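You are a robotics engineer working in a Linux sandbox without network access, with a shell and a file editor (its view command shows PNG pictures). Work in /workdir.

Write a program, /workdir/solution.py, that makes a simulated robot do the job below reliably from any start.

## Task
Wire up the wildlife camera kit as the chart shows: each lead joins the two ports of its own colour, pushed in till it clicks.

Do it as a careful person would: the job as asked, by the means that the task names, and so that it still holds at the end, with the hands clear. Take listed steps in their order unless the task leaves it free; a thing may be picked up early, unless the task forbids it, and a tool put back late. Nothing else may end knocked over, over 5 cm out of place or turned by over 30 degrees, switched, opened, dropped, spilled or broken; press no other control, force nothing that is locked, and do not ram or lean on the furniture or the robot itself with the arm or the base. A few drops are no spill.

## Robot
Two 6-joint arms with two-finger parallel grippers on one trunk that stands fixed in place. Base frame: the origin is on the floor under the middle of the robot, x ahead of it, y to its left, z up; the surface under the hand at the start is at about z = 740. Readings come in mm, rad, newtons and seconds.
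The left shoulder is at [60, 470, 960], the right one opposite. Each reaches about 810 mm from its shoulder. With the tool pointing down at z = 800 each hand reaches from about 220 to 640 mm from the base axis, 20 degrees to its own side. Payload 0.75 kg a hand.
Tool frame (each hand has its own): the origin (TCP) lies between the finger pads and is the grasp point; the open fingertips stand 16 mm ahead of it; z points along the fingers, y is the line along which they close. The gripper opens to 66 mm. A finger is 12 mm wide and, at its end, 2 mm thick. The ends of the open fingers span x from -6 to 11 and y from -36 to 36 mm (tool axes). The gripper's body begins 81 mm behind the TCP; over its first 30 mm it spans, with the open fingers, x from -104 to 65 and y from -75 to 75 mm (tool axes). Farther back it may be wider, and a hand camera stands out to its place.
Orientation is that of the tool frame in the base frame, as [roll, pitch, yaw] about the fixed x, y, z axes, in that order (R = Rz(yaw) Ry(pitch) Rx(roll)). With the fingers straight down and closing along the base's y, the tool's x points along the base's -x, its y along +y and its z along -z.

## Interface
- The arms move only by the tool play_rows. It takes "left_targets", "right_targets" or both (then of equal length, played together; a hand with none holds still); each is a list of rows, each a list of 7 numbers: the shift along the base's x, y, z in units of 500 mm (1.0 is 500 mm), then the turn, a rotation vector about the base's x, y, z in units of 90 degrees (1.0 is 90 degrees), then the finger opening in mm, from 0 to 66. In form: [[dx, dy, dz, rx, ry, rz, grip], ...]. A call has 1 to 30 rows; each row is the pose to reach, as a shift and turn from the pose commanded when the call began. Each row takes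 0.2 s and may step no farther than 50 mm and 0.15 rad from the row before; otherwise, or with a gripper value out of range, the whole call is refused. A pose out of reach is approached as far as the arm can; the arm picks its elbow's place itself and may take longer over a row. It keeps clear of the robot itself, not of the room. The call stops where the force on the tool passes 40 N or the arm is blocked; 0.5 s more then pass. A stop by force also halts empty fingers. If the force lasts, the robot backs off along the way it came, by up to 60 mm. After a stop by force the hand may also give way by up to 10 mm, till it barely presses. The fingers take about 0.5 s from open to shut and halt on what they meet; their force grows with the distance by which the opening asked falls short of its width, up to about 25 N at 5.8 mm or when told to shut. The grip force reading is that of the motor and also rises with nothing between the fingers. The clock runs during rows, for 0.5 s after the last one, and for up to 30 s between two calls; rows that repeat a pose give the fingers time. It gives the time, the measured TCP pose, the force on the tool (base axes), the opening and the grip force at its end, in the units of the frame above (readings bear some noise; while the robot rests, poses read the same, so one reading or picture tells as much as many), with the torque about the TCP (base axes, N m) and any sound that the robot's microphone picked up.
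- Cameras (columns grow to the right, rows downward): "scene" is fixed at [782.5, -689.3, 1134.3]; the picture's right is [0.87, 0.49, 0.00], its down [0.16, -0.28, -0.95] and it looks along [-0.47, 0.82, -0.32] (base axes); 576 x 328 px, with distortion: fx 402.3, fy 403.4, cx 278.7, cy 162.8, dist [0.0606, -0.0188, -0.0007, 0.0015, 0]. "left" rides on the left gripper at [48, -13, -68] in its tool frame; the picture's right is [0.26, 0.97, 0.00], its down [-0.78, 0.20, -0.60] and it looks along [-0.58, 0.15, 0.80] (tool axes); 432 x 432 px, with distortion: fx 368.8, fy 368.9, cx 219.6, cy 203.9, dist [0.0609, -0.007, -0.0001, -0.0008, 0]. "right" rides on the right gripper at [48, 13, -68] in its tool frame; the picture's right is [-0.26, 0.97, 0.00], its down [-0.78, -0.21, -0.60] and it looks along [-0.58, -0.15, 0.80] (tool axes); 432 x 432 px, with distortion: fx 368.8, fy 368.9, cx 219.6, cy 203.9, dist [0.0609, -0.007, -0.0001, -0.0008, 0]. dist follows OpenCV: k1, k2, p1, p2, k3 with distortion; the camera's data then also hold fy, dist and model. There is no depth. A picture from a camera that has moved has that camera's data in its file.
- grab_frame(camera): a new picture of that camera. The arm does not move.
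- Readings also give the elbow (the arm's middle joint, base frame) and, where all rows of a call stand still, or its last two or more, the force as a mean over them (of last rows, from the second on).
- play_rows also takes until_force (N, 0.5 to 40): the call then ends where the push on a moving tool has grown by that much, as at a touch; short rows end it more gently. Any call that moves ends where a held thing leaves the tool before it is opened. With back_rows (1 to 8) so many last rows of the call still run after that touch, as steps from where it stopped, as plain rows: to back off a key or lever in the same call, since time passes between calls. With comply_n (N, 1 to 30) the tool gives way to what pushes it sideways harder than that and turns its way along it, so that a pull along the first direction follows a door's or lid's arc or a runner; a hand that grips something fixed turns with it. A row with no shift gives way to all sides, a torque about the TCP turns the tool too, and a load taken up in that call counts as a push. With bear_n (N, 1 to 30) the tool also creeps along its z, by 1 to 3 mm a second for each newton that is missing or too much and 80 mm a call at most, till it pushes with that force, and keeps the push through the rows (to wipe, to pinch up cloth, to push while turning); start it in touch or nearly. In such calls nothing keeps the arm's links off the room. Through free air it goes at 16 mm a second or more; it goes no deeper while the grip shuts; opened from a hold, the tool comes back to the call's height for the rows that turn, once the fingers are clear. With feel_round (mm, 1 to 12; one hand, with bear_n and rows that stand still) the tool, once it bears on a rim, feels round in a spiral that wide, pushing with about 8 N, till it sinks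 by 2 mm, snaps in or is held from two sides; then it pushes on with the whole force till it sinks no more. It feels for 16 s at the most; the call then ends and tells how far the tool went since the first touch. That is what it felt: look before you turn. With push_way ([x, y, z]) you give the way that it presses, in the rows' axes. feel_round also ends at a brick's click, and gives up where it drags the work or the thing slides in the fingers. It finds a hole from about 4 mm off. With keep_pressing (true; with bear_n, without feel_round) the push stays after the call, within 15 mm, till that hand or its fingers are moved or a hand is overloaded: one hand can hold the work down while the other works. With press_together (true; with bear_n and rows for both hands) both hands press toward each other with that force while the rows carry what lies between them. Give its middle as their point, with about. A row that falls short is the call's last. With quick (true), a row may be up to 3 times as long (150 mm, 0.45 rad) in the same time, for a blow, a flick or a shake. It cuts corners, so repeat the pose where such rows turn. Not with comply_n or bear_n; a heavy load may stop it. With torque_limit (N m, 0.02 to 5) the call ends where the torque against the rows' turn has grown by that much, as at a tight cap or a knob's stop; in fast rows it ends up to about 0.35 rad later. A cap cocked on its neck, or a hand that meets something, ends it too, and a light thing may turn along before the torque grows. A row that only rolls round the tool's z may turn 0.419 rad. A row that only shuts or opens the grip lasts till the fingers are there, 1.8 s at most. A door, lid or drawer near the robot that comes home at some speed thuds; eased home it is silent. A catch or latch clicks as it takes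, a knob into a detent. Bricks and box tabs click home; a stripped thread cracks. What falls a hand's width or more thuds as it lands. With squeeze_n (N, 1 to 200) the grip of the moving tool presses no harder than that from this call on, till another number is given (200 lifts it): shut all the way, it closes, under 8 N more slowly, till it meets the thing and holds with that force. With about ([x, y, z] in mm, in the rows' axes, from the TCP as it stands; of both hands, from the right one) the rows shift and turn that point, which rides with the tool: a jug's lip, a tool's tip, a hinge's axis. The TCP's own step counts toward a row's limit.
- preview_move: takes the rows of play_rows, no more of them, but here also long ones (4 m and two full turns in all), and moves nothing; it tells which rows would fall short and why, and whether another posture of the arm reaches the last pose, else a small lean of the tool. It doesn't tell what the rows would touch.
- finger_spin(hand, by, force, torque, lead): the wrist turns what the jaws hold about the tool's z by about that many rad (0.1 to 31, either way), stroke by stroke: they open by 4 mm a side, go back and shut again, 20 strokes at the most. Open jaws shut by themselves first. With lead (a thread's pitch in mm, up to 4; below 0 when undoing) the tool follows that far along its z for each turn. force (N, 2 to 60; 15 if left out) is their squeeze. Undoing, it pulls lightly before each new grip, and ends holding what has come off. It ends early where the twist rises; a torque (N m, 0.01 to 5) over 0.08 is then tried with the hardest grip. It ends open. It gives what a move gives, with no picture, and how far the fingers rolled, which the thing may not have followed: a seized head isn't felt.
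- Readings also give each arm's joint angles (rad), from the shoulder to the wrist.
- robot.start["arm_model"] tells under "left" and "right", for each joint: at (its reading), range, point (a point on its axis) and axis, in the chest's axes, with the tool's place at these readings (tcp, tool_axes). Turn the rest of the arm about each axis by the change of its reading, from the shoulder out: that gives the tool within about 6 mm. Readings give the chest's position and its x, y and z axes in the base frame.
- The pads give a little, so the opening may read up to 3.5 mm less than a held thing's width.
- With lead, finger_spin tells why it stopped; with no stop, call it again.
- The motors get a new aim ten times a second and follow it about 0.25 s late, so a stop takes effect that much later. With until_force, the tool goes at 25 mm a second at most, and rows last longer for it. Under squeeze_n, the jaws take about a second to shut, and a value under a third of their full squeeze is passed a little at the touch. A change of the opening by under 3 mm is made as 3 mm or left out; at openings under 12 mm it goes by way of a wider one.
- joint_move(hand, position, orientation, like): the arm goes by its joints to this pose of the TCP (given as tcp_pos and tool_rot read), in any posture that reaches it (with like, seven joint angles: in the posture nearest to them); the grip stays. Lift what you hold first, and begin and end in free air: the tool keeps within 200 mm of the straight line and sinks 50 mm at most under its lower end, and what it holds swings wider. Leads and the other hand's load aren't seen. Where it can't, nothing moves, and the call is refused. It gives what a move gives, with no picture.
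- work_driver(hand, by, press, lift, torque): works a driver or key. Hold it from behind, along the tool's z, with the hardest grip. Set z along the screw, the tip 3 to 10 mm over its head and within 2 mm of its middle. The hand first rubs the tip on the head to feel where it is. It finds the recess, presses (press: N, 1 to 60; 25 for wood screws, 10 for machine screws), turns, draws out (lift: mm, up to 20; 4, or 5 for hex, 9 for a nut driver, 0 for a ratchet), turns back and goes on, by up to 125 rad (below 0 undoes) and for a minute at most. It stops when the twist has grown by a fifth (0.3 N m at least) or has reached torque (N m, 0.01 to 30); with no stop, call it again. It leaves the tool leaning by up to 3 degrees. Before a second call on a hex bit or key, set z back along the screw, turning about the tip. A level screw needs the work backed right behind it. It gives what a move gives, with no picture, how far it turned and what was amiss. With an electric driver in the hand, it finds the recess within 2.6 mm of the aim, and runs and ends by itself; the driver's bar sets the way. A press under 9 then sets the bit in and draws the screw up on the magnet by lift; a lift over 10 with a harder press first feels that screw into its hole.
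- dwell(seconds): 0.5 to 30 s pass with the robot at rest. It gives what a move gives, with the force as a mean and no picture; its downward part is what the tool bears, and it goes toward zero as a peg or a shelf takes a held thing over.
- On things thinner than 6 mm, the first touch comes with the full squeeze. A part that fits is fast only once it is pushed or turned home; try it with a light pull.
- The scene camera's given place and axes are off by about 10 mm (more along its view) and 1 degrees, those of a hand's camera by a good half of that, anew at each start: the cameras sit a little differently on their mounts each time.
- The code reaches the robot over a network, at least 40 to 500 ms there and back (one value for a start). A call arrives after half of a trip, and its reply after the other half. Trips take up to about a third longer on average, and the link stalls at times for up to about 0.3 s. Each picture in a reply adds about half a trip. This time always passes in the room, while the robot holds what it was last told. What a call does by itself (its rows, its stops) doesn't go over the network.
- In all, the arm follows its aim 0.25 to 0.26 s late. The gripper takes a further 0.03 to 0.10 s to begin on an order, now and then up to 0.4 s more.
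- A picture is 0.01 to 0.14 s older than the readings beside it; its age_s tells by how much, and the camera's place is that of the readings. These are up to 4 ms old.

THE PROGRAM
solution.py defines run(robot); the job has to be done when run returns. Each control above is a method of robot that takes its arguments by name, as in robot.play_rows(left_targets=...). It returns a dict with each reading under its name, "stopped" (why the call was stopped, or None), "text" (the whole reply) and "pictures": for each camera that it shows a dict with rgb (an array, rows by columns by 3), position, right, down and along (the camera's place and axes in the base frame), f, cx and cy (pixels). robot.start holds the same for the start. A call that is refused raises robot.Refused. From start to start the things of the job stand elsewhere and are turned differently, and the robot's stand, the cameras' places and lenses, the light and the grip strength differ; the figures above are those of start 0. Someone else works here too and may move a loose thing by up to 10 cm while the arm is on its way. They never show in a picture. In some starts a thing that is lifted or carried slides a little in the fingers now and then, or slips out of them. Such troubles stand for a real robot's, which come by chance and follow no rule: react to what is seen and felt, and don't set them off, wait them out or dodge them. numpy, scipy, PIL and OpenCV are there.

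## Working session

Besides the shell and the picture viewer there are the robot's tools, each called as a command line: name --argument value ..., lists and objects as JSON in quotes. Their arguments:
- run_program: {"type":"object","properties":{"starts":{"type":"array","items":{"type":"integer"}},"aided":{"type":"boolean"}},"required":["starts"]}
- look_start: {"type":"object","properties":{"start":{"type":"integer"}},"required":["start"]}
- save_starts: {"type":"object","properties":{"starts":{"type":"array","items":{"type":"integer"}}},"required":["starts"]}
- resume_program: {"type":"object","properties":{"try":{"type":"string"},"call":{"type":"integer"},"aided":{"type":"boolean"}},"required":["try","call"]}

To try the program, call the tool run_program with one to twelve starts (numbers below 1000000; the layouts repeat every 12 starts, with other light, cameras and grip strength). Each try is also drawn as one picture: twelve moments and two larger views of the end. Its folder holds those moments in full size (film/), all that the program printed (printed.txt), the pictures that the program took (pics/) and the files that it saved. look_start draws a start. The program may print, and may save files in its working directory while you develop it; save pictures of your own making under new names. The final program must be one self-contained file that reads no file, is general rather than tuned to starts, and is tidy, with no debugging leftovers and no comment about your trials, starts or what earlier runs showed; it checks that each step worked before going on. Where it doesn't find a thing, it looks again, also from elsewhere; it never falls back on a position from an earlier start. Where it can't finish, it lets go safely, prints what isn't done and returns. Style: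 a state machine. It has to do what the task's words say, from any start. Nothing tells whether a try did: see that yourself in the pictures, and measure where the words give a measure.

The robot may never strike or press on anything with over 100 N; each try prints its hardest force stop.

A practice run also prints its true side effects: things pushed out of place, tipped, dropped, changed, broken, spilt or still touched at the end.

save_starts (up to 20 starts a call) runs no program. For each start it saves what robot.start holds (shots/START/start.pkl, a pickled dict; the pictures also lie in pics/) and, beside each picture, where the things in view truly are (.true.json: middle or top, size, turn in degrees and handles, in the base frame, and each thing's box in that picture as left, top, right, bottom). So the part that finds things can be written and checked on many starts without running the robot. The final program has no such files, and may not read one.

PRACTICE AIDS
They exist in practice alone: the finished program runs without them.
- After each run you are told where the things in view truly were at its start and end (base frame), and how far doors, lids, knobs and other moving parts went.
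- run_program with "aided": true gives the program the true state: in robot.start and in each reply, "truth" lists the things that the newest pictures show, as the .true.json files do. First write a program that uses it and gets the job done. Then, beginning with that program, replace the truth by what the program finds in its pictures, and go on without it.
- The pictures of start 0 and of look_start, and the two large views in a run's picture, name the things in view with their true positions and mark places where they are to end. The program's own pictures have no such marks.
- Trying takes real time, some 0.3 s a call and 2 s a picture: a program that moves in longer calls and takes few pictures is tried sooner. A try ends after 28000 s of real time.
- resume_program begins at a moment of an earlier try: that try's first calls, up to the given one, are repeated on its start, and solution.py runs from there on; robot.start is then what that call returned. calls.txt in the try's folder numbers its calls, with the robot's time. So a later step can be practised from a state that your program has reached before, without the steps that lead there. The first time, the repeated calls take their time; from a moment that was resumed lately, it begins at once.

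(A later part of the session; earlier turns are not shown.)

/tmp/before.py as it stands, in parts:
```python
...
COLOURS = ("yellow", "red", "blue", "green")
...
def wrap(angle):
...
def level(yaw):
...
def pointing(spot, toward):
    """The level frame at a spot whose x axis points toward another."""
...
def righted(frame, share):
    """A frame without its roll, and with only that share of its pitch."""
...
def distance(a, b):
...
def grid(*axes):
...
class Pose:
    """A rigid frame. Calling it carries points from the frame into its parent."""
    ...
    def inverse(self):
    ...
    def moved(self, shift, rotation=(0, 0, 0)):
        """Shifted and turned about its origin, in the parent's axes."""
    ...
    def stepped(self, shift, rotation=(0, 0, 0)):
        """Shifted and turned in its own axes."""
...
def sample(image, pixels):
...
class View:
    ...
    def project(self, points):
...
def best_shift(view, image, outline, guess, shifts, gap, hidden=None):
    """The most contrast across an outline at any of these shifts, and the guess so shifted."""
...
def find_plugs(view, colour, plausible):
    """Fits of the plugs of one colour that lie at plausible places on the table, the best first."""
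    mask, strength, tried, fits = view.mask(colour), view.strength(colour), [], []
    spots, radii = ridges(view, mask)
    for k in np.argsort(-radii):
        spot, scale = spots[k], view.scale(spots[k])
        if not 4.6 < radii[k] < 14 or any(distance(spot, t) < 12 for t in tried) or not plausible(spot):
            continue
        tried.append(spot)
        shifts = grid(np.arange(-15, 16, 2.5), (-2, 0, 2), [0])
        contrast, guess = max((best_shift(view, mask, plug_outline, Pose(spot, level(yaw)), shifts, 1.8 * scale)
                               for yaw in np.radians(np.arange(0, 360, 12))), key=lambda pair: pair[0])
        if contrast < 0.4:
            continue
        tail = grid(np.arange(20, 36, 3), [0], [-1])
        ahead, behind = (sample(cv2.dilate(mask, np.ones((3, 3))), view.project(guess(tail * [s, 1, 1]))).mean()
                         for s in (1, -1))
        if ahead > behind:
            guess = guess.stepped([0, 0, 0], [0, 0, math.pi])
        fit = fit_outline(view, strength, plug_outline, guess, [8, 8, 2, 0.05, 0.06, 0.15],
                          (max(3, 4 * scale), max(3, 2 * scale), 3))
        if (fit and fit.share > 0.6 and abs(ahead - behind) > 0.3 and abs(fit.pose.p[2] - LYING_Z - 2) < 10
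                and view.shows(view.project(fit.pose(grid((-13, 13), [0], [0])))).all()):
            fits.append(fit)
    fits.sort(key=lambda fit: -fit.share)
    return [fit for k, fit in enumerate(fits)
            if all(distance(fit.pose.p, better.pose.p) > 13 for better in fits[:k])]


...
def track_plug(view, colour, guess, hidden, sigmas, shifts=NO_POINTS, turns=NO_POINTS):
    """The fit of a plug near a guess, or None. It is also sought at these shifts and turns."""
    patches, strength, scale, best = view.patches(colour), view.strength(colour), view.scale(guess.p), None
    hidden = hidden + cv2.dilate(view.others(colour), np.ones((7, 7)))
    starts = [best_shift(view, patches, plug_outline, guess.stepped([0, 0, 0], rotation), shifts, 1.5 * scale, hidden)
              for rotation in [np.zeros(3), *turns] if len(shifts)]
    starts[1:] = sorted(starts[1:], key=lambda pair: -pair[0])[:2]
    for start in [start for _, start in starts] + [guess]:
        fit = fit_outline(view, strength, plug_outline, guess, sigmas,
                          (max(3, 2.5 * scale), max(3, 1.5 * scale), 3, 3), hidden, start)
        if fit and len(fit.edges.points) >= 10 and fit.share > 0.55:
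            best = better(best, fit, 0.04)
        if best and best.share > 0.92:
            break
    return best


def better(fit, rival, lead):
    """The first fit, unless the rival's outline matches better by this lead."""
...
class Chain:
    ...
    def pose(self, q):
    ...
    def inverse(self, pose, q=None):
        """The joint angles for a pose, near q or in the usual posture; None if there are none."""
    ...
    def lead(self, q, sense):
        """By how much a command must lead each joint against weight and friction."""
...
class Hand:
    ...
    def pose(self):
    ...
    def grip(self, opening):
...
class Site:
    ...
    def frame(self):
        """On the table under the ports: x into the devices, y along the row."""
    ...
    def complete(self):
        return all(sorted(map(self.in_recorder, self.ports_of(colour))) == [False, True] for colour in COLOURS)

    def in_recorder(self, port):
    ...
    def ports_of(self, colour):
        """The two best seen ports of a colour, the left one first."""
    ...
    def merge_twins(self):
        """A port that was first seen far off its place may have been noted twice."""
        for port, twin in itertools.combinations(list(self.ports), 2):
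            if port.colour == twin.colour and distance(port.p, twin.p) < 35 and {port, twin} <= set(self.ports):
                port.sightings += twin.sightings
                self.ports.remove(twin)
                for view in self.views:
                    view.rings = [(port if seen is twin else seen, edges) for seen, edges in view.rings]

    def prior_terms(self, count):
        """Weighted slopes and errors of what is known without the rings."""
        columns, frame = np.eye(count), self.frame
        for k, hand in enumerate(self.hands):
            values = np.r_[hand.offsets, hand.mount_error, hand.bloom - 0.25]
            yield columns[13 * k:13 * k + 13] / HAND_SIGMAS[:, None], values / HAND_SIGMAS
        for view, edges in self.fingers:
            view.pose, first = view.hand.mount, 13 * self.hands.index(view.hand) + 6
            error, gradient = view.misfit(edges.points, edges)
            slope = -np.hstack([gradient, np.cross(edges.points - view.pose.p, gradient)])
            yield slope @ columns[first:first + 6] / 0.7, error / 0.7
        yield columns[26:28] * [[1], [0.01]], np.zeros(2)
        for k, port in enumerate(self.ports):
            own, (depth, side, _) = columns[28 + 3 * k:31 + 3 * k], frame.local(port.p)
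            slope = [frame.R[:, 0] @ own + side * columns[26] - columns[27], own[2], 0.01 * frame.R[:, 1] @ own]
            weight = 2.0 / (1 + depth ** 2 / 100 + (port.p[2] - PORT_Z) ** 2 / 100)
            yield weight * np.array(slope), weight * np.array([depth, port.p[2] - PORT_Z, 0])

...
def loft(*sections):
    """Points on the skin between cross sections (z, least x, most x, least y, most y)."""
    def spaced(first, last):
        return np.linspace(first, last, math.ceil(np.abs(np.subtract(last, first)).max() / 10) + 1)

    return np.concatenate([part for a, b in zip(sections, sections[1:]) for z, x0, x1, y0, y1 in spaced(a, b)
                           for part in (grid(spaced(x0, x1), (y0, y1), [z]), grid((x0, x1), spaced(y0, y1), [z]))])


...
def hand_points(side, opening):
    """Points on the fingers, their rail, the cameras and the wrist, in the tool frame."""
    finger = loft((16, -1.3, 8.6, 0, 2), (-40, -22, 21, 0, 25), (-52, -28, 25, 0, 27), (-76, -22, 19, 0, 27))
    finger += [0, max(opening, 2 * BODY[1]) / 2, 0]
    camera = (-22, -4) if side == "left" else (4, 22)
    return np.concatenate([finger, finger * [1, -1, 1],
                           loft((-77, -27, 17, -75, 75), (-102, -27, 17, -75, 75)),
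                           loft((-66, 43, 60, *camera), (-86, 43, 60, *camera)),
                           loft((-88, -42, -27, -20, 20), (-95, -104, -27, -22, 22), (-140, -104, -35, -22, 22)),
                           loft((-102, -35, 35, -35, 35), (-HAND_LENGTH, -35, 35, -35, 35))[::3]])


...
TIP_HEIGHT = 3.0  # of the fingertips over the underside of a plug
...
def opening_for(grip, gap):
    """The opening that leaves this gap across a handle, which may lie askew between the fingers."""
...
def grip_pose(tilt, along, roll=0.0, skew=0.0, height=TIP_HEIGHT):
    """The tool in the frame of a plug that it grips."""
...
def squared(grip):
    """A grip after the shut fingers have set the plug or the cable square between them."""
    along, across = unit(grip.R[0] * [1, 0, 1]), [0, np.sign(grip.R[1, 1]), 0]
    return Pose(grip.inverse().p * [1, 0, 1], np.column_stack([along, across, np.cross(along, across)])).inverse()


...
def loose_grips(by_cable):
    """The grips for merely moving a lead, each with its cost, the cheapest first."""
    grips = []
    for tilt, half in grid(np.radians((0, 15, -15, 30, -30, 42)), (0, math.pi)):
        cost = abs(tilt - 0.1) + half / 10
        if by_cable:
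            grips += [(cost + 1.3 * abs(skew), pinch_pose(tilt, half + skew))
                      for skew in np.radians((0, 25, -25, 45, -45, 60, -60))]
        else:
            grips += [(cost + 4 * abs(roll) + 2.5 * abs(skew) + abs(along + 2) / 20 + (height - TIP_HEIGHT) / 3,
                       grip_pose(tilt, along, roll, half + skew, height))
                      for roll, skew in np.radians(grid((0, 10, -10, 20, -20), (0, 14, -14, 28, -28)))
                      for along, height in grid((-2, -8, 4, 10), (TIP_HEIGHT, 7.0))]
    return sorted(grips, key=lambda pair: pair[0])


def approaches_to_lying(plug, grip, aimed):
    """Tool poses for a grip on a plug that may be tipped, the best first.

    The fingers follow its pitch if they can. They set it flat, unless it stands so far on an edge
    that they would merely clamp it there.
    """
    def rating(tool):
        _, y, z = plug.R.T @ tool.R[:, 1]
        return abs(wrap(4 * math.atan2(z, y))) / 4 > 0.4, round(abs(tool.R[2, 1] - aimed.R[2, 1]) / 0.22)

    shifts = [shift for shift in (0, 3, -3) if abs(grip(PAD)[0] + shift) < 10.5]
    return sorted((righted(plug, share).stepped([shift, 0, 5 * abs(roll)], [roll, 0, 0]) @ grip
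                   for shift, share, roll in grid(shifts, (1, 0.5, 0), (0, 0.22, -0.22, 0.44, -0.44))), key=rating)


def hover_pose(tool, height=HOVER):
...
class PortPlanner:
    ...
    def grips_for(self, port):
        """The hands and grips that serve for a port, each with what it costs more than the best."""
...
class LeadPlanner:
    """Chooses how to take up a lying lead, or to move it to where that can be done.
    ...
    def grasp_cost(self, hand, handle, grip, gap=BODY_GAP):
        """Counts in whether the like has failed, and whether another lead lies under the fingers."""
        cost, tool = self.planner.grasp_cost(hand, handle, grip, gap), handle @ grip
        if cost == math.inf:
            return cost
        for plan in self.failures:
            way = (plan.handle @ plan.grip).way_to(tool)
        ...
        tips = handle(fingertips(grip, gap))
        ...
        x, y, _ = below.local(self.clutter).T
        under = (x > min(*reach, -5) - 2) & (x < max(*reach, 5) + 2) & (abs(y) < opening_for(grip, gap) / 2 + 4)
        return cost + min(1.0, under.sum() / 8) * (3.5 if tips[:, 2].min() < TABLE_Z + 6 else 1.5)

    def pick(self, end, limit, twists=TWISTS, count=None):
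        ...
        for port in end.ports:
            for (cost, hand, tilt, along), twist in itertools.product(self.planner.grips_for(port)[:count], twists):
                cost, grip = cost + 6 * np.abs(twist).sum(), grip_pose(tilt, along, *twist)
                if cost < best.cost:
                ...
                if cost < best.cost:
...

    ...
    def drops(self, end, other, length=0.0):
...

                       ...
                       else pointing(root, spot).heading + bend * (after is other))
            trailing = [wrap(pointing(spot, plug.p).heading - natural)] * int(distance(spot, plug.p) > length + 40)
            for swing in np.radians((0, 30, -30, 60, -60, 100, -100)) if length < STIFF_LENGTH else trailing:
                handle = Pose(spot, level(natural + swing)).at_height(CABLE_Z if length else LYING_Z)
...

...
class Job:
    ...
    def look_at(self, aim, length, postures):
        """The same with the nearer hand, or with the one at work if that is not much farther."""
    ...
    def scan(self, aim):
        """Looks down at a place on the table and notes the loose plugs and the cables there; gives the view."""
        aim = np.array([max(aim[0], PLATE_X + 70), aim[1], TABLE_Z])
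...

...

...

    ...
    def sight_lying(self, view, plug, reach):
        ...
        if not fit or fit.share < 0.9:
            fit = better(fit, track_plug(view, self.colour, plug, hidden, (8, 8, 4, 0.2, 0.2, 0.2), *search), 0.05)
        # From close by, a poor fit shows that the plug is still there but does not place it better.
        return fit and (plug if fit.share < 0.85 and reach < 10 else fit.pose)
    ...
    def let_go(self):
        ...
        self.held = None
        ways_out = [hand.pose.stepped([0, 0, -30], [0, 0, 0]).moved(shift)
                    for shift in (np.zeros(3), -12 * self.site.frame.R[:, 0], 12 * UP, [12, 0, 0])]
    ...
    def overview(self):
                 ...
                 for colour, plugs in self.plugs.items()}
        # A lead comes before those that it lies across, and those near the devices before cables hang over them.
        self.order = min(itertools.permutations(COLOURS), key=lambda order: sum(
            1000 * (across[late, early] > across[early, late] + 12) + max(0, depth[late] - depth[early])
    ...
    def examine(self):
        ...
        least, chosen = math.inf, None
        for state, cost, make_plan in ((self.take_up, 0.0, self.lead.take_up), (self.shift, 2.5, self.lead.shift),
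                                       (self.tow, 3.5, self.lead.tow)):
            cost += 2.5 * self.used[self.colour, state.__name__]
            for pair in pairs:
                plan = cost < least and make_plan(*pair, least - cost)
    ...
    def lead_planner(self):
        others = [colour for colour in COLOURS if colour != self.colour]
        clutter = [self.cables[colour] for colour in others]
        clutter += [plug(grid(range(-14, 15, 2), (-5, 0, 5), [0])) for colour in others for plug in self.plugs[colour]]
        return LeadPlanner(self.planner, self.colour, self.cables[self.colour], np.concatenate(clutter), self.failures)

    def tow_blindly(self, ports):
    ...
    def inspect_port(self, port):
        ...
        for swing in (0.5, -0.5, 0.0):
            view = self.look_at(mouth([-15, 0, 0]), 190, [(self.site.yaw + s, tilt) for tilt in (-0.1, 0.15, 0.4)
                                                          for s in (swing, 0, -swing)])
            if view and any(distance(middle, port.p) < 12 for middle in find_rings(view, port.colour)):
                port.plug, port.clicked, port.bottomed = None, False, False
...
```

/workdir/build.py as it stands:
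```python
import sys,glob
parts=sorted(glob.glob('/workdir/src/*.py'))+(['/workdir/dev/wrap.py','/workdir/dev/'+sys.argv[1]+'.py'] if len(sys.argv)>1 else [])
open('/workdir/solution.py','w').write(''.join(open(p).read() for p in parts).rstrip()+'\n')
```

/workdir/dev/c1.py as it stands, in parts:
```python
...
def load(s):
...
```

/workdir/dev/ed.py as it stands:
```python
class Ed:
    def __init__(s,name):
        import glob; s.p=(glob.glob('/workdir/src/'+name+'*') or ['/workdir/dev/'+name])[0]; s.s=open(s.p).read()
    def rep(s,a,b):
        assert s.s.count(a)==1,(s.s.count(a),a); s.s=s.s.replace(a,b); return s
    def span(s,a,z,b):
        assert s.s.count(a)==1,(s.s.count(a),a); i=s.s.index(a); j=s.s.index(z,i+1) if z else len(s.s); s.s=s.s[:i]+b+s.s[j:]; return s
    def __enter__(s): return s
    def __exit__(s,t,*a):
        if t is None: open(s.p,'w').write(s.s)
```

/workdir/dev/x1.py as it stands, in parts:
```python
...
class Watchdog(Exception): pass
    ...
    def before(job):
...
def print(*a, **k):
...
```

```bash
cd /workdir && cat > /tmp/tidy.py <<'E'
import sys; sys.path.insert(0,'dev')
from ed import Ed
with Ed('20') as e:
    e.rep('''        contrast, guess = max((best_shift(view, mask, plug_outline, Pose(spot, level(yaw)), shifts, 1.8 * scale)
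                               for yaw in np.radians(np.arange(0, 360, 12))), key=lambda pair: pair[0])
''','''        guesses = [Pose(spot, level(yaw)) for yaw in np.radians(np.arange(0, 360, 12))]
        contrast, guess = max((best_shift(view, mask, plug_outline, guess, shifts, 1.8 * scale)
                               for guess in guesses), key=lambda pair: pair[0])
''')
    e.rep('''        tail = grid(np.arange(20, 36, 3), [0], [-1])
        ahead, behind = (sample(cv2.dilate(mask, np.ones((3, 3))), view.project(guess(tail * [s, 1, 1]))).mean()
                         for s in (1, -1))
''','''        tail, grown = grid(np.arange(20, 36, 3), [0], [-1]), cv2.dilate(mask, np.ones((3, 3)))
        ahead, behind = (sample(grown, view.project(guess(tail * [sign, 1, 1]))).mean() for sign in (1, -1))
''')
    e.rep('''    starts = [best_shift(view, patches, plug_outline, guess.stepped([0, 0, 0], rotation), shifts, 1.5 * scale, hidden)
              for rotation in [np.zeros(3), *turns] if len(shifts)]
''','''    turned = [guess.stepped([0, 0, 0], rotation) for rotation in [np.zeros(3), *turns] if len(shifts)]
    starts = [best_shift(view, patches, plug_outline, pose, shifts, 1.5 * scale, hidden) for pose in turned]
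''')
with Ed('40') as e:
    e.rep('''        return all(sorted(map(self.in_recorder, self.ports_of(colour))) == [False, True] for colour in COLOURS)
''','''        """Whether every colour has one port in the recorder and one in a device of its own."""
        return all(sorted(map(self.in_recorder, self.ports_of(colour))) == [False, True]
                   for colour in COLOURS)
''')
    e.rep('''            if port.colour == twin.colour and distance(port.p, twin.p) < 35 and {port, twin} <= set(self.ports):
''','''            alike = port.colour == twin.colour and distance(port.p, twin.p) < 35
            if alike and {port, twin} <= set(self.ports):
''')
    e.rep('''            slope = [frame.R[:, 0] @ own + side * columns[26] - columns[27], own[2], 0.01 * frame.R[:, 1] @ own]
''','''            inward, along, up = frame.R.T @ own
            slope = [inward + side * columns[26] - columns[27], up, 0.01 * along]
''')
with Ed('50') as e:
    e.rep('''    return np.concatenate([part for a, b in zip(sections, sections[1:]) for z, x0, x1, y0, y1 in spaced(a, b)
                           for part in (grid(spaced(x0, x1), (y0, y1), [z]), grid((x0, x1), spaced(y0, y1), [z]))])
''','''    parts = []
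    for first, last in zip(sections, sections[1:]):
        for z, x0, x1, y0, y1 in spaced(first, last):
            parts += [grid(spaced(x0, x1), (y0, y1), [z]), grid((x0, x1), spaced(y0, y1), [z])]
    return np.concatenate(parts)
''')
    e.rep('''                           loft((-88, -42, -27, -20, 20), (-95, -104, -27, -22, 22), (-140, -104, -35, -22, 22)),
''','''                           loft((-88, -42, -27, -20, 20), (-95, -104, -27, -22, 22),
                                (-140, -104, -35, -22, 22)),
''')
with Ed('55') as e:
    e.rep('''    return Pose(grip.inverse().p * [1, 0, 1], np.column_stack([along, across, np.cross(along, across)])).inverse()
''','''    axes = np.column_stack([along, across, np.cross(along, across)])
    return Pose(grip.inverse().p * [1, 0, 1], axes).inverse()
''')
    e.rep('''            grips += [(cost + 4 * abs(roll) + 2.5 * abs(skew) + abs(along + 2) / 20 + (height - TIP_HEIGHT) / 3,
                       grip_pose(tilt, along, roll, half + skew, height))
                      for roll, skew in np.radians(grid((0, 10, -10, 20, -20), (0, 14, -14, 28, -28)))
                      for along, height in grid((-2, -8, 4, 10), (TIP_HEIGHT, 7.0))]
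''','''            twists = np.radians(grid((0, 10, -10, 20, -20), (0, 14, -14, 28, -28)))
            places = grid((-2, -8, 4, 10), (TIP_HEIGHT, 7.0))
            for (roll, skew), (along, height) in itertools.product(twists, places):
                extra = 4 * abs(roll) + 2.5 * abs(skew) + abs(along + 2) / 20 + (height - TIP_HEIGHT) / 3
                grips.append((cost + extra, grip_pose(tilt, along, roll, half + skew, height)))
''')
    e.rep('''    return sorted((righted(plug, share).stepped([shift, 0, 5 * abs(roll)], [roll, 0, 0]) @ grip
                   for shift, share, roll in grid(shifts, (1, 0.5, 0), (0, 0.22, -0.22, 0.44, -0.44))), key=rating)
''','''    tools = [righted(plug, share).stepped([shift, 0, 5 * abs(roll)], [roll, 0, 0]) @ grip
             for shift, share, roll in grid(shifts, (1, 0.5, 0), (0, 0.22, -0.22, 0.44, -0.44))]
    return sorted(tools, key=rating)
''')
    e.rep('''        under = (x > min(*reach, -5) - 2) & (x < max(*reach, 5) + 2) & (abs(y) < opening_for(grip, gap) / 2 + 4)
''','''        between = abs(y) < opening_for(grip, gap) / 2 + 4
        under = between & (x > min(*reach, -5) - 2) & (x < max(*reach, 5) + 2)
''')
    e.rep('''            for (cost, hand, tilt, along), twist in itertools.product(self.planner.grips_for(port)[:count], twists):
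''','''            grips = self.planner.grips_for(port)[:count]
            for (cost, hand, tilt, along), twist in itertools.product(grips, twists):
''')
    e.rep('''            trailing = [wrap(pointing(spot, plug.p).heading - natural)] * int(distance(spot, plug.p) > length + 40)
''','''            drawn = distance(spot, plug.p) > length + 40
            trailing = [wrap(pointing(spot, plug.p).heading - natural)] if drawn else []
''')
with Ed('60') as e:
    e.rep('''"""Looks down at a place on the table and notes the loose plugs and the cables there; gives the view."""''',
          '''"""Looks down at a place on the table and notes its loose plugs and cables; gives the view."""''')
    e.rep('''            fit = better(fit, track_plug(view, self.colour, plug, hidden, (8, 8, 4, 0.2, 0.2, 0.2), *search), 0.05)
''','''            tipped = track_plug(view, self.colour, plug, hidden, (8, 8, 4, 0.2, 0.2, 0.2), *search)
            fit = better(fit, tipped, 0.05)
''')
    e.rep('''        # A lead comes before those that it lies across, and those near the devices before cables hang over them.
''','''        # A lead comes before those that it lies across; plugs that lie near the devices are taken
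        # before other cables hang over them.
''')
    e.rep('''        for state, cost, make_plan in ((self.take_up, 0.0, self.lead.take_up), (self.shift, 2.5, self.lead.shift),
                                       (self.tow, 3.5, self.lead.tow)):
''','''        for state, cost, make_plan in ((self.take_up, 0.0, self.lead.take_up),
                                       (self.shift, 2.5, self.lead.shift),
                                       (self.tow, 3.5, self.lead.tow)):
''')
    e.rep('''        clutter = [self.cables[colour] for colour in others]
        clutter += [plug(grid(range(-14, 15, 2), (-5, 0, 5), [0])) for colour in others for plug in self.plugs[colour]]
        return LeadPlanner(self.planner, self.colour, self.cables[self.colour], np.concatenate(clutter), self.failures)
''','''        body = grid(range(-14, 15, 2), (-5, 0, 5), [0])
        clutter = np.concatenate([self.cables[colour] for colour in others]
                                 + [plug(body) for colour in others for plug in self.plugs[colour]])
        return LeadPlanner(self.planner, self.colour, self.cables[self.colour], clutter, self.failures)
''')
    e.rep('''            view = self.look_at(mouth([-15, 0, 0]), 190, [(self.site.yaw + s, tilt) for tilt in (-0.1, 0.15, 0.4)
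                                                          for s in (swing, 0, -swing)])
''','''            postures = [(self.site.yaw + s, tilt) for tilt in (-0.1, 0.15, 0.4) for s in (swing, 0, -swing)]
            view = self.look_at(mouth([-15, 0, 0]), 190, postures)
''')
    e.rep("hand.pose.stepped([0, 0, -30], [0, 0, 0]).moved(shift)","hover_pose(hand.pose, 30).moved(shift)")
E
python3 /tmp/tidy.py && python3 build.py && awk 'length>110' solution.py; python3 -c "
import solution as s, importlib.util, numpy as np
sp=importlib.util.spec_from_file_location('b','/tmp/before.py'); b=importlib.util.module_from_spec(sp); sp.loader.exec_module(b)
print(np.allclose(s.hand_points('left',25),b.hand_points('left',25)))
for c in (True,False):
    A,B=s.loose_grips(c),b.loose_grips(c); print(len(A),len(B),np.allclose([a[0] for a in A],[x[0] for x in B]))
"; wc -l solution.py; grep -n "open(\|import os\|pickle\|print(" solution.py
```

```text
True
84 84 True
2400 2400 True
2177 solution.py
1555:                print(f"Setback in {state.__name__}: {trouble}")
2172:                print(f"Not done: the {colour} lead is not plugged in at both ends.")
```

run_program --starts '[100,101,102,103,104,105]'

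```text
start 100: the program ran to its end; ended at 622 s after 454 calls; force stops 0; side effects: none; picture: runs/039_start100/film.png
truly, at the start (base frame, mm): blue lead middle [276.0, -60.0, 744.0]; blue plug middle [279.0, 97.0, 747.0], turned -95.0 degrees; blue plug middle [272.0, -217.0, 747.0], turned -91.0 degrees; yellow lead middle [388.0, 69.0, 744.0]; yellow plug middle [342.0, 279.0, 747.0], turned -110.0 degrees; yellow plug middle [439.0, -139.0, 748.0], turned -73.0 degrees; red lead middle [372.0, -124.0, 744.0]; red plug middle [370.0, 41.0, 747.0], turned -88.0 degrees; red plug middle [374.0, -289.0, 747.0], turned -93.0 degrees; green lead middle [414.0, -73.0, 743.0]; green plug middle [404.0, 132.0, 747.0], turned -85.0 degrees; green plug middle [415.0, -279.0, 747.0], turned -94.0 degrees
truly, at the end (base frame, mm): blue lead middle [387.0, -150.0, 769.0]; blue plug middle [466.0, -73.0, 776.0], turned -89.0 degrees; blue plug middle [467.0, -230.0, 776.0], turned -92.0 degrees; yellow lead middle [372.0, 132.0, 756.0]; yellow plug middle [475.0, 250.0, 776.0], turned -79.0 degrees; yellow plug middle [474.0, 19.0, 776.0], turned -96.0 degrees; red lead middle [423.0, 12.0, 772.0]; red plug middle [475.0, 125.0, 776.0], turned 91.0 degrees; red plug middle [475.0, -27.0, 776.0], turned -88.0 degrees; green lead middle [422.0, -191.0, 771.0]; green plug middle [467.0, -119.0, 776.0], turned 86.0 degrees; green plug middle [466.0, -355.0, 776.0], turned 91.0 degrees

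start 101: the program ran to its end; ended at 602 s after 450 calls; force stops 0; side effects: none; picture: runs/039_start101/film.png
truly, at the start (base frame, mm): blue lead middle [260.0, -36.0, 744.0]; blue plug middle [260.0, 121.0, 747.0], turned -93.0 degrees; blue plug middle [260.0, -193.0, 747.0], turned -90.0 degrees; yellow lead middle [305.0, 30.0, 743.0]; yellow plug middle [269.0, 242.0, 747.0], turned -87.0 degrees; yellow plug middle [341.0, -182.0, 747.0], turned -80.0 degrees; red lead middle [377.0, -50.0, 744.0]; red plug middle [377.0, 115.0, 747.0], turned -89.0 degrees; red plug middle [377.0, -215.0, 747.0], turned -94.0 degrees; green lead middle [429.0, -28.0, 743.0]; green plug middle [415.0, 178.0, 747.0], turned -93.0 degrees; green plug middle [443.0, -235.0, 747.0], turned -90.0 degrees
truly, at the end (base frame, mm): blue lead middle [389.0, -149.0, 766.0]; blue plug middle [467.0, -73.0, 776.0], turned 93.0 degrees; blue plug middle [467.0, -230.0, 776.0], turned -94.0 degrees; yellow lead middle [371.0, 132.0, 757.0]; yellow plug middle [473.0, 250.0, 776.0], turned 88.0 degrees; yellow plug middle [474.0, 19.0, 776.0], turned 92.0 degrees; red lead middle [426.0, 13.0, 769.0]; red plug middle [475.0, 125.0, 776.0], turned -89.0 degrees; red plug middle [475.0, -27.0, 776.0], turned -87.0 degrees; green lead middle [423.0, -191.0, 770.0]; green plug middle [467.0, -118.0, 776.0], turned 89.0 degrees; green plug middle [467.0, -354.0, 776.0], turned -155.0 degrees
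Setback in take_up: the red plug is not squarely in the fingers

start 102: the program ran to its end; ended at 745 s after 425 calls; force stops 0; side effects: none; picture: runs/039_start102/film.png
truly, at the start (base frame, mm): blue lead middle [272.0, -62.0, 744.0]; blue plug middle [274.0, 95.0, 747.0], turned -94.0 degrees; blue plug middle [269.0, -219.0, 747.0], turned -91.0 degrees; yellow lead middle [302.0, 116.0, 743.0]; yellow plug middle [278.0, 330.0, 747.0], turned -90.0 degrees; yellow plug middle [327.0, -97.0, 747.0], turned -84.0 degrees; red lead middle [450.0, 54.0, 744.0]; red plug middle [450.0, 219.0, 747.0], turned -89.0 degrees; red plug middle [449.0, -111.0, 747.0], turned -93.0 degrees; green lead middle [402.0, 38.0, 743.0]; green plug middle [407.0, 245.0, 747.0], turned -98.0 degrees; green plug middle [397.0, -169.0, 747.0], turned -95.0 degrees
truly, at the end (base frame, mm): blue lead middle [388.0, -50.0, 766.0]; yellow lead middle [372.0, 232.0, 757.0]; yellow plug middle [475.0, 350.0, 776.0], turned 90.0 degrees; yellow plug middle [475.0, 119.0, 776.0], turned 93.0 degrees; red lead middle [387.0, 151.0, 762.0]; red plug middle [474.0, 225.0, 776.0], turned -86.0 degrees; red plug middle [474.0, 73.0, 776.0], turned 93.0 degrees; green lead middle [374.0, -140.0, 756.0]; green plug middle [467.0, -19.0, 776.0], turned 91.0 degrees; green plug middle [467.0, -255.0, 776.0], turned 164.0 degrees

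start 103: the program ran to its end; ended at 743 s after 512 calls; force stops 1, the hardest at 40 N; side effects: none; picture: runs/039_start103/film.png
truly, at the start (base frame, mm): blue lead middle [318.0, -77.0, 744.0]; blue plug middle [204.0, 31.0, 747.0], turned -47.0 degrees; blue plug middle [432.0, -185.0, 747.0], turned -43.0 degrees; yellow lead middle [373.0, -76.0, 743.0]; yellow plug middle [227.0, 81.0, 747.0], turned -53.0 degrees; yellow plug middle [520.0, -233.0, 747.0], turned -47.0 degrees; red lead middle [361.0, 8.0, 744.0]; red plug middle [241.0, 121.0, 747.0], turned -38.0 degrees; red plug middle [476.0, -110.0, 747.0], turned -47.0 degrees; green lead middle [435.0, -14.0, 743.0]; green plug middle [316.0, 157.0, 747.0], turned 125.0 degrees; green plug middle [550.0, -187.0, 747.0], turned 109.0 degrees; wiring chart middle [613.0, 373.0, 873.0], turned -40.0 degrees
truly, at the end (base frame, mm): blue lead middle [450.0, -44.0, 767.0]; blue plug middle [451.0, 66.0, 775.0], turned 119.0 degrees; blue plug middle [563.0, -45.0, 776.0], turned -70.0 degrees; yellow lead middle [239.0, 146.0, 757.0]; yellow plug middle [230.0, 300.0, 776.0], turned 135.0 degrees; yellow plug middle [393.0, 137.0, 776.0], turned 156.0 degrees; red lead middle [362.0, 96.0, 769.0]; red plug middle [318.0, 211.0, 776.0], turned 136.0 degrees; red plug middle [426.0, 104.0, 776.0], turned -42.0 degrees; green lead middle [504.0, -49.0, 770.0]; green plug middle [484.0, 34.0, 776.0], turned 14.0 degrees; green plug middle [651.0, -133.0, 776.0], turned 135.0 degrees; wiring chart middle [613.0, 373.0, 873.0], turned -40.0 degrees

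start 104: the program ran to its end; ended at 871 s after 538 calls; force stops 0; side effects: none; picture: runs/039_start104/film.png
truly, at the start (base frame, mm): blue lead middle [377.0, -103.0, 744.0]; blue plug middle [260.0, 2.0, 747.0], turned -45.0 degrees; blue plug middle [494.0, -208.0, 747.0], turned -42.0 degrees; yellow lead middle [404.0, -65.0, 743.0]; yellow plug middle [255.0, 90.0, 747.0], turned -53.0 degrees; yellow plug middle [553.0, -220.0, 747.0], turned -47.0 degrees; red lead middle [378.0, 20.0, 744.0]; red plug middle [261.0, 137.0, 747.0], turned -44.0 degrees; red plug middle [494.0, -97.0, 747.0], turned -48.0 degrees; green lead middle [367.0, 95.0, 743.0]; green plug middle [207.0, 226.0, 747.0], turned -46.0 degrees; green plug middle [527.0, -36.0, 747.0], turned -43.0 degrees
truly, at the end (base frame, mm): blue lead middle [486.0, -79.0, 766.0]; blue plug middle [488.0, 31.0, 776.0], turned 147.0 degrees; blue plug middle [598.0, -81.0, 776.0], turned -86.0 degrees; yellow lead middle [295.0, 139.0, 760.0]; yellow plug middle [265.0, 265.0, 776.0], turned -44.0 degrees; yellow plug middle [429.0, 102.0, 776.0], turned 136.0 degrees; red lead middle [399.0, 62.0, 763.0]; red plug middle [353.0, 176.0, 776.0], turned 135.0 degrees; red plug middle [461.0, 69.0, 776.0], turned 135.0 degrees; green lead middle [541.0, -83.0, 764.0]; green plug middle [519.0, -2.0, 776.0], turned 43.0 degrees; green plug middle [687.0, -168.0, 776.0], turned 136.0 degrees
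Setback in tow: the fingers did not get the green cable alone
Setback in take_up: the red plug is not squarely in the fingers
Setback in shift: the fingers did not get round the yellow plug

start 105: the program ran to its end; ended at 815 s after 529 calls; force stops 0; side effects: none; picture: runs/039_start105/film.png
truly, at the start (base frame, mm): blue lead middle [267.0, 36.0, 744.0]; blue plug middle [266.0, 193.0, 747.0], turned -93.0 degrees; blue plug middle [269.0, -121.0, 747.0], turned -89.0 degrees; yellow lead middle [319.0, -125.0, 743.0]; yellow plug middle [309.0, 90.0, 747.0], turned -94.0 degrees; yellow plug middle [329.0, -340.0, 747.0], turned -88.0 degrees; red lead middle [391.0, 70.0, 744.0]; red plug middle [401.0, 235.0, 747.0], turned -92.0 degrees; red plug middle [381.0, -95.0, 747.0], turned -97.0 degrees; green lead middle [432.0, -174.0, 743.0]; green plug middle [443.0, 32.0, 747.0], turned -100.0 degrees; green plug middle [421.0, -381.0, 747.0], turned -97.0 degrees
truly, at the end (base frame, mm): blue lead middle [388.0, -149.0, 766.0]; blue plug middle [467.0, -73.0, 776.0], turned 75.0 degrees; blue plug middle [466.0, -230.0, 776.0], turned -92.0 degrees; yellow lead middle [372.0, 131.0, 761.0]; yellow plug middle [475.0, 250.0, 776.0], turned -103.0 degrees; yellow plug middle [475.0, 19.0, 776.0], turned -92.0 degrees; red lead middle [388.0, 51.0, 763.0]; red plug middle [474.0, 125.0, 776.0], turned 90.0 degrees; red plug middle [475.0, -27.0, 776.0], turned 94.0 degrees; green lead middle [373.0, -238.0, 757.0]; green plug middle [467.0, -119.0, 776.0], turned 87.0 degrees; green plug middle [467.0, -355.0, 776.0], turned -93.0 degrees
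Setback in tow: the yellow cable is not where it was seen
```

```bash
cd /workdir && ls runs/039_start102 runs/039_start102/film | head -40; head -5 runs/039_start102/calls.txt; grep -il "snap\|click" runs/039_start102/* 2>/dev/null
```

```text
runs/039_start102:
calls.txt
film
film.png
pics
printed.txt
solution.py

runs/039_start102/film:
00_0s.png
01_25s.png
02_60s.png
03_84s.png
04_135s.png
05_174s.png
06_235s.png
07_295s.png
08_379s.png
09_468s.png
10_612s.png
11_745s.png
1 1.4 s joint_move
2 1.8 s grab_frame
3 3.9 s joint_move
4 4.4 s grab_frame
5 6.2 s joint_move
runs/039_start102/solution.py
```

View /workdir/runs/039_start102/film.png

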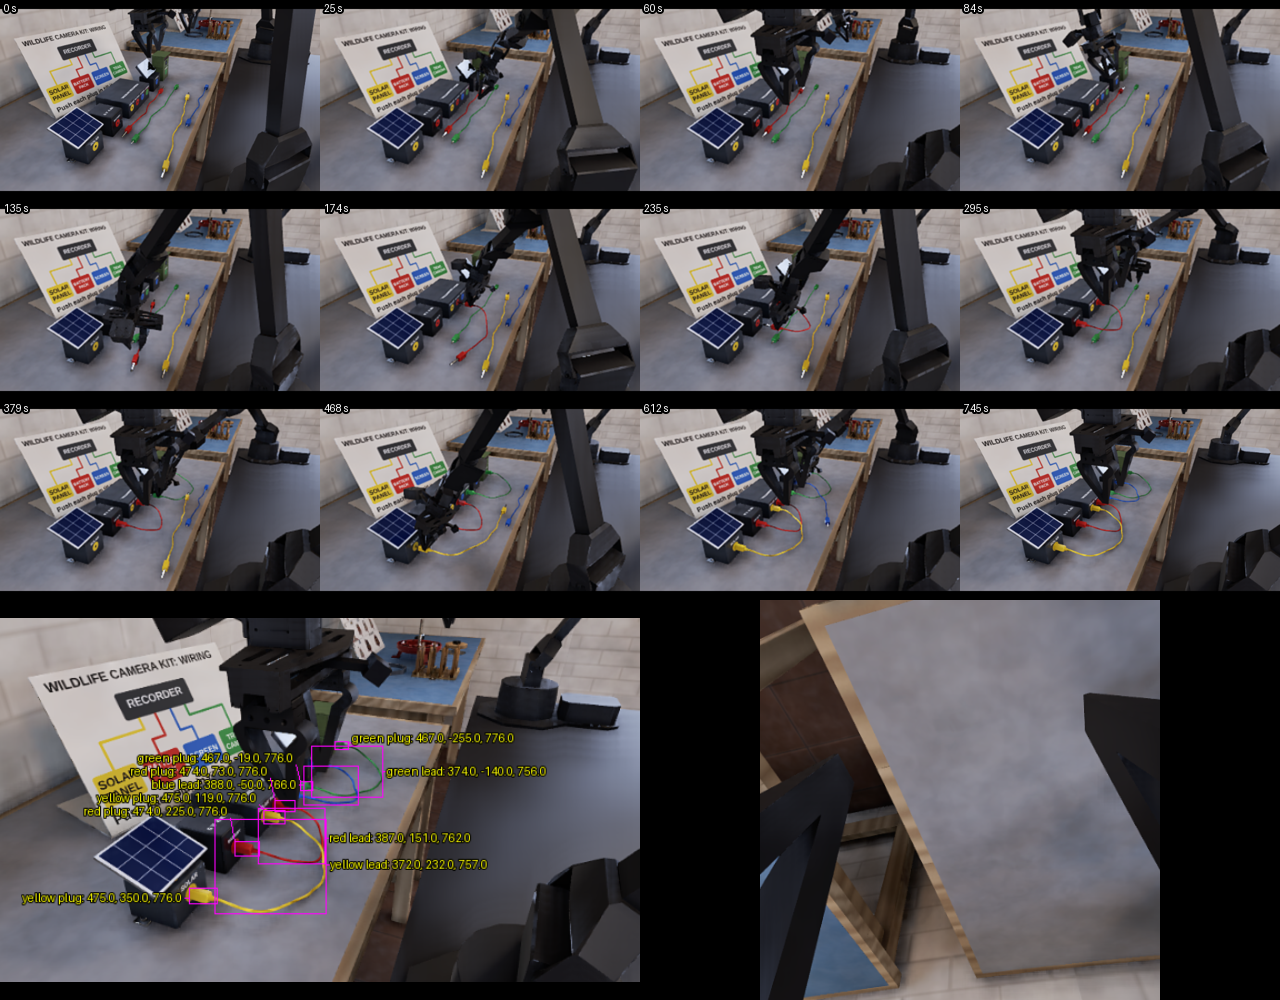

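```bash
cd /workdir && ls runs/039_start102/pics | tail -24; cat > dev/last.py <<'E'
import sys,glob,cv2,numpy as np
rows=[]
n=int(sys.argv[1]); size=int(sys.argv[2])
for r in sys.argv[3:]:
    calls=[l.split() for l in open(f'/workdir/runs/{r}/calls.txt')]
    fs=sorted(glob.glob(f'/workdir/runs/{r}/pics/*.png'))[-n:]
    ims=[cv2.resize(cv2.imread(f),(size,size),interpolation=cv2.INTER_AREA) for f in fs]
    for im,f in zip(ims,fs): cv2.putText(im,r[-8:]+' '+f.split('/')[-1][:-4],(3,12),0,.4,(255,255,255),1)
    per=max(1,1600//size)
    while len(ims)%per: ims.append(np.zeros_like(ims[0]))
    rows+=[np.hstack(ims[k:k+per]) for k in range(0,len(ims),per)]
cv2.imwrite('/tmp/a.png',np.vstack(rows))
E
python3 dev/last.py 8 400 039_start102
```

```text
423_left.json
423_left.png
426_left.json
426_left.png
448_right.json
448_right.png
450_right.json
450_right.png
452_right.json
452_right.png
454_right.json
454_right.png
457_right.json
457_right.png
459_right.json
459_right.png
463_left.json
463_left.png
465_left.json
465_left.png
467_left.json
467_left.png
469_left.json
469_left.png
```

View /tmp/a.png

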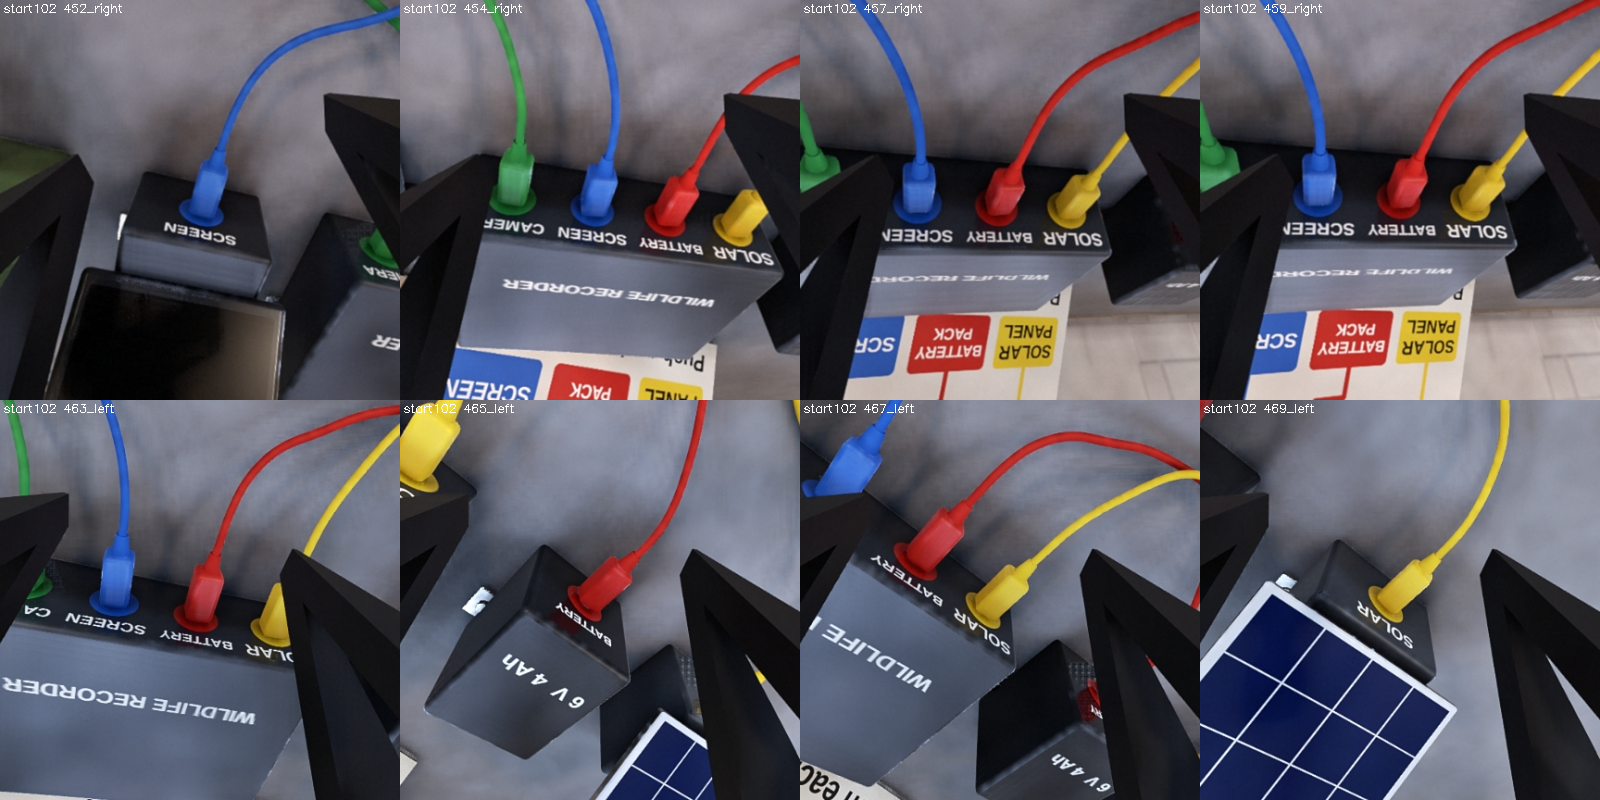

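```bash
cd /workdir && python3 dev/last.py 8 400 039_start101; tail -3 runs/039_start101/calls.txt; cat runs/039_start101/printed.txt; cat runs/039_start101/pics/$(ls runs/039_start101/pics | grep json | tail -1)
```

```text
448 597.5 s grab_frame
449 600.8 s play_rows
450 601.6 s joint_move
Setback in take_up: the red plug is not squarely in the fingers
{"position": [394.5, 173.6, 941.0], "right": [-0.6929, 0.7209, -0.0141], "down": [0.615, 0.6011, 0.5104], "along": [0.3764, 0.345, -0.8598], "f": 368.8, "cx": 219.6, "cy": 203.9, "fy": 368.9, "dist": [0.0609, -0.007, -0.0001, -0.0008, 0], "model": "radial", "age_s": 0.121}
```

View /tmp/a.png

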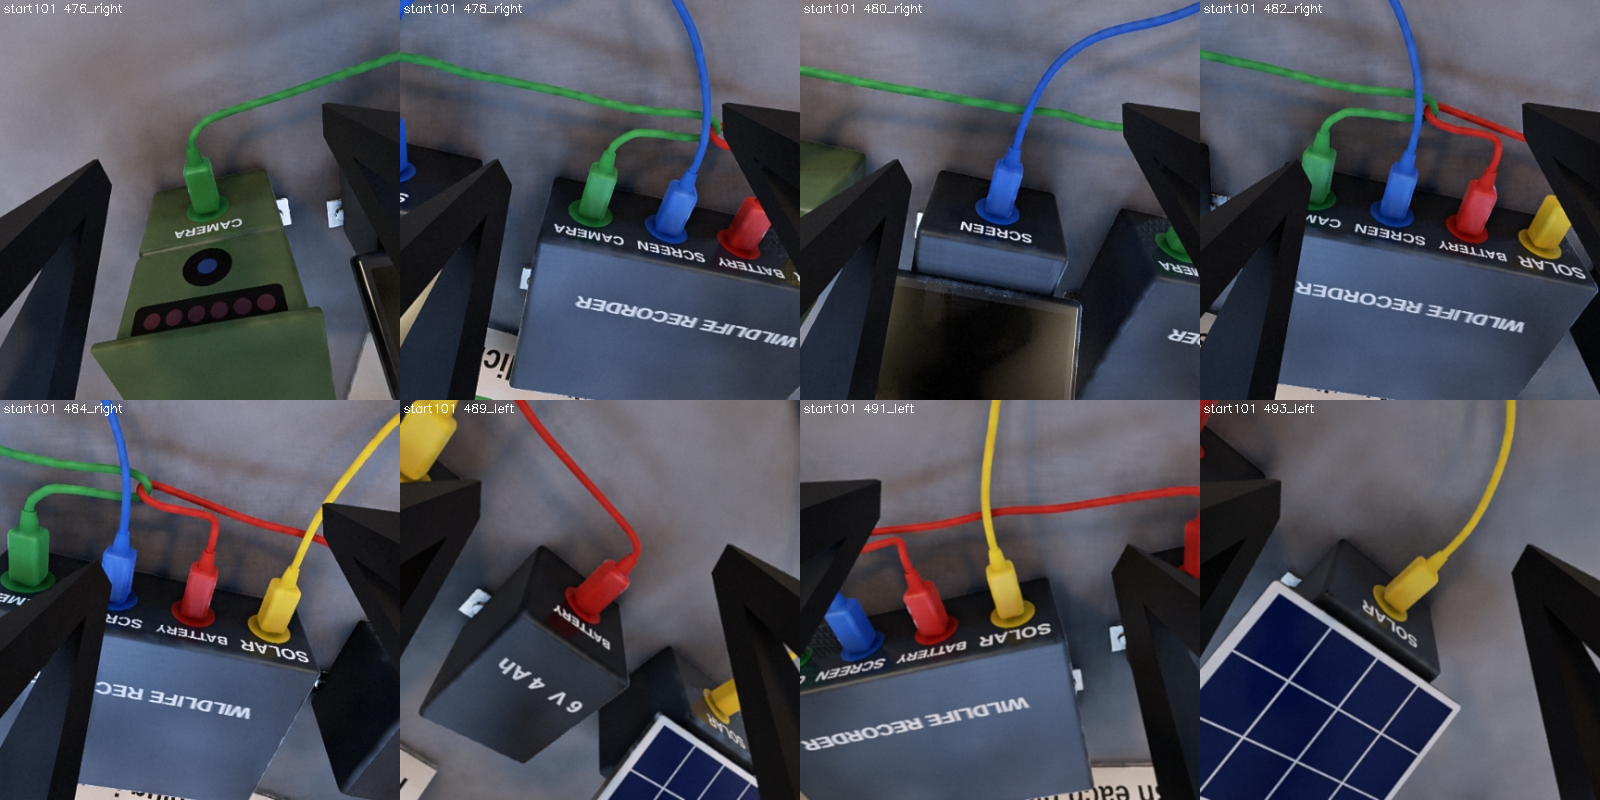

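```bash
cd /workdir && ls runs | tail -60 | tr '\n' ' '; python3 - <<'E'
import pickle,glob
r=pickle.load(open(sorted(glob.glob('runs/034_start41/rec.pkl'))[0],'rb'))
print(r[-1][2].keys()); t=[x[2]['truth'] for x in r if x[2].get('truth')]
print(len(t)); print(t[-1][:3] if isinstance(t[-1],list) else t[-1])
E
```

```text
009_start3 009_start4 009_start5 009_start6 009_start7 009_start8 009_start9 010_start0 011_start5 012_start5 013_start5 014_start5 015_start5 016_start5 017_start5 018_start5 019_start5 020_start5 021_start5 022_start5 023_start5 024_start0 024_start5 025_start10 025_start3 025_start7 026_start0 026_start2 027_start5 028_start2 028_start5 029_start0 029_start2 029_start3 029_start6 030_start13 030_start15 030_start16 030_start19 030_start20 030_start22 031_start16 032_start13 033_start15 034_start36 034_start38 034_start41 034_start42 034_start45 034_start47 035_start38 036_start41 037_start38 038_start42 039_start100 039_start101 039_start102 039_start103 039_start104 039_start105 dict_keys(['stopped', 'text', 'time_s', 'left_tcp_pos', 'left_tool_rot', 'left_contact_force', 'left_wrist_torque', 'left_width', 'left_gripper_force', 'left_joint angles', 'left_elbow', 'right_tcp_pos', 'right_tool_rot', 'right_contact_force', 'right_wrist_torque', 'right_width', 'right_gripper_force', 'right_joint angles', 'right_elbow', 'chest position', 'chest axes', 'stops so far', 'truth', 'pictures'])
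449
[{'name': 'blue lead', 'centre': [387.0, -149.0, 766.0], 'corners': [[388.0, -214.0, 766.0], [441.0, -230.0, 776.0], [441.0, -73.0, 776.0], [376.0, -96.0, 763.0]], 'top_z': 776.0}, {'name': 'blue plug', 'centre': [466.0, -73.0, 776.0], 'size': [15.0, 15.0, 54.0], 'yaw': 52.0, 'tilt': 90, 'foot_top_z': [768.0, 784.0]}, {'name': 'blue plug', 'centre': [466.0, -230.0, 776.0], 'size': [15.0, 15.0, 54.0], 'yaw': -104.0, 'tilt': 90, 'foot_top_z': [768.0, 784.0]}]
```

```bash
cd /workdir && python3 - <<'E'
import glob,cv2,numpy as np
runs=['039_start100','039_start103','039_start104','039_start105']+[p.split('/')[-1] for p in sorted(glob.glob('runs/034_*'))]+[p.split('/')[-1] for p in sorted(glob.glob('runs/030_*'))]
ims=[]
for r in runs[:20]:
    fs=sorted(glob.glob(f'runs/{r}/pics/*.png'))
    # last pictures hold the inspection; take the one with the most of all four colours
    best=None
    for f in fs[-10:]:
        im=cv2.imread(f)
        if im.shape[0]!=432: continue
        h=cv2.cvtColor(im,cv2.COLOR_BGR2HSV); s=(h[...,1]>130)&(h[...,2]>60); H=h[...,0].astype(int)*2
        a=[(s&(np.abs((H-c+180)%360-180)<w)).sum() for c,w in((49,9),(2,11),(219,11),(130,26))]
        v=np.prod(np.sqrt(np.minimum(a,3000)+1.))
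        if best is None or v>best[0]: best=(v,im)
    im=cv2.resize(best[1],(320,320),interpolation=cv2.INTER_AREA); cv2.putText(im,r,(3,312),0,.5,(255,255,255),1); ims.append(im)
while len(ims)%5: ims.append(np.zeros_like(ims[0]))
cv2.imwrite('/tmp/a.png',np.vstack([np.hstack(ims[k:k+5]) for k in range(0,len(ims),5)]))
E
```

```text
(no output)
```

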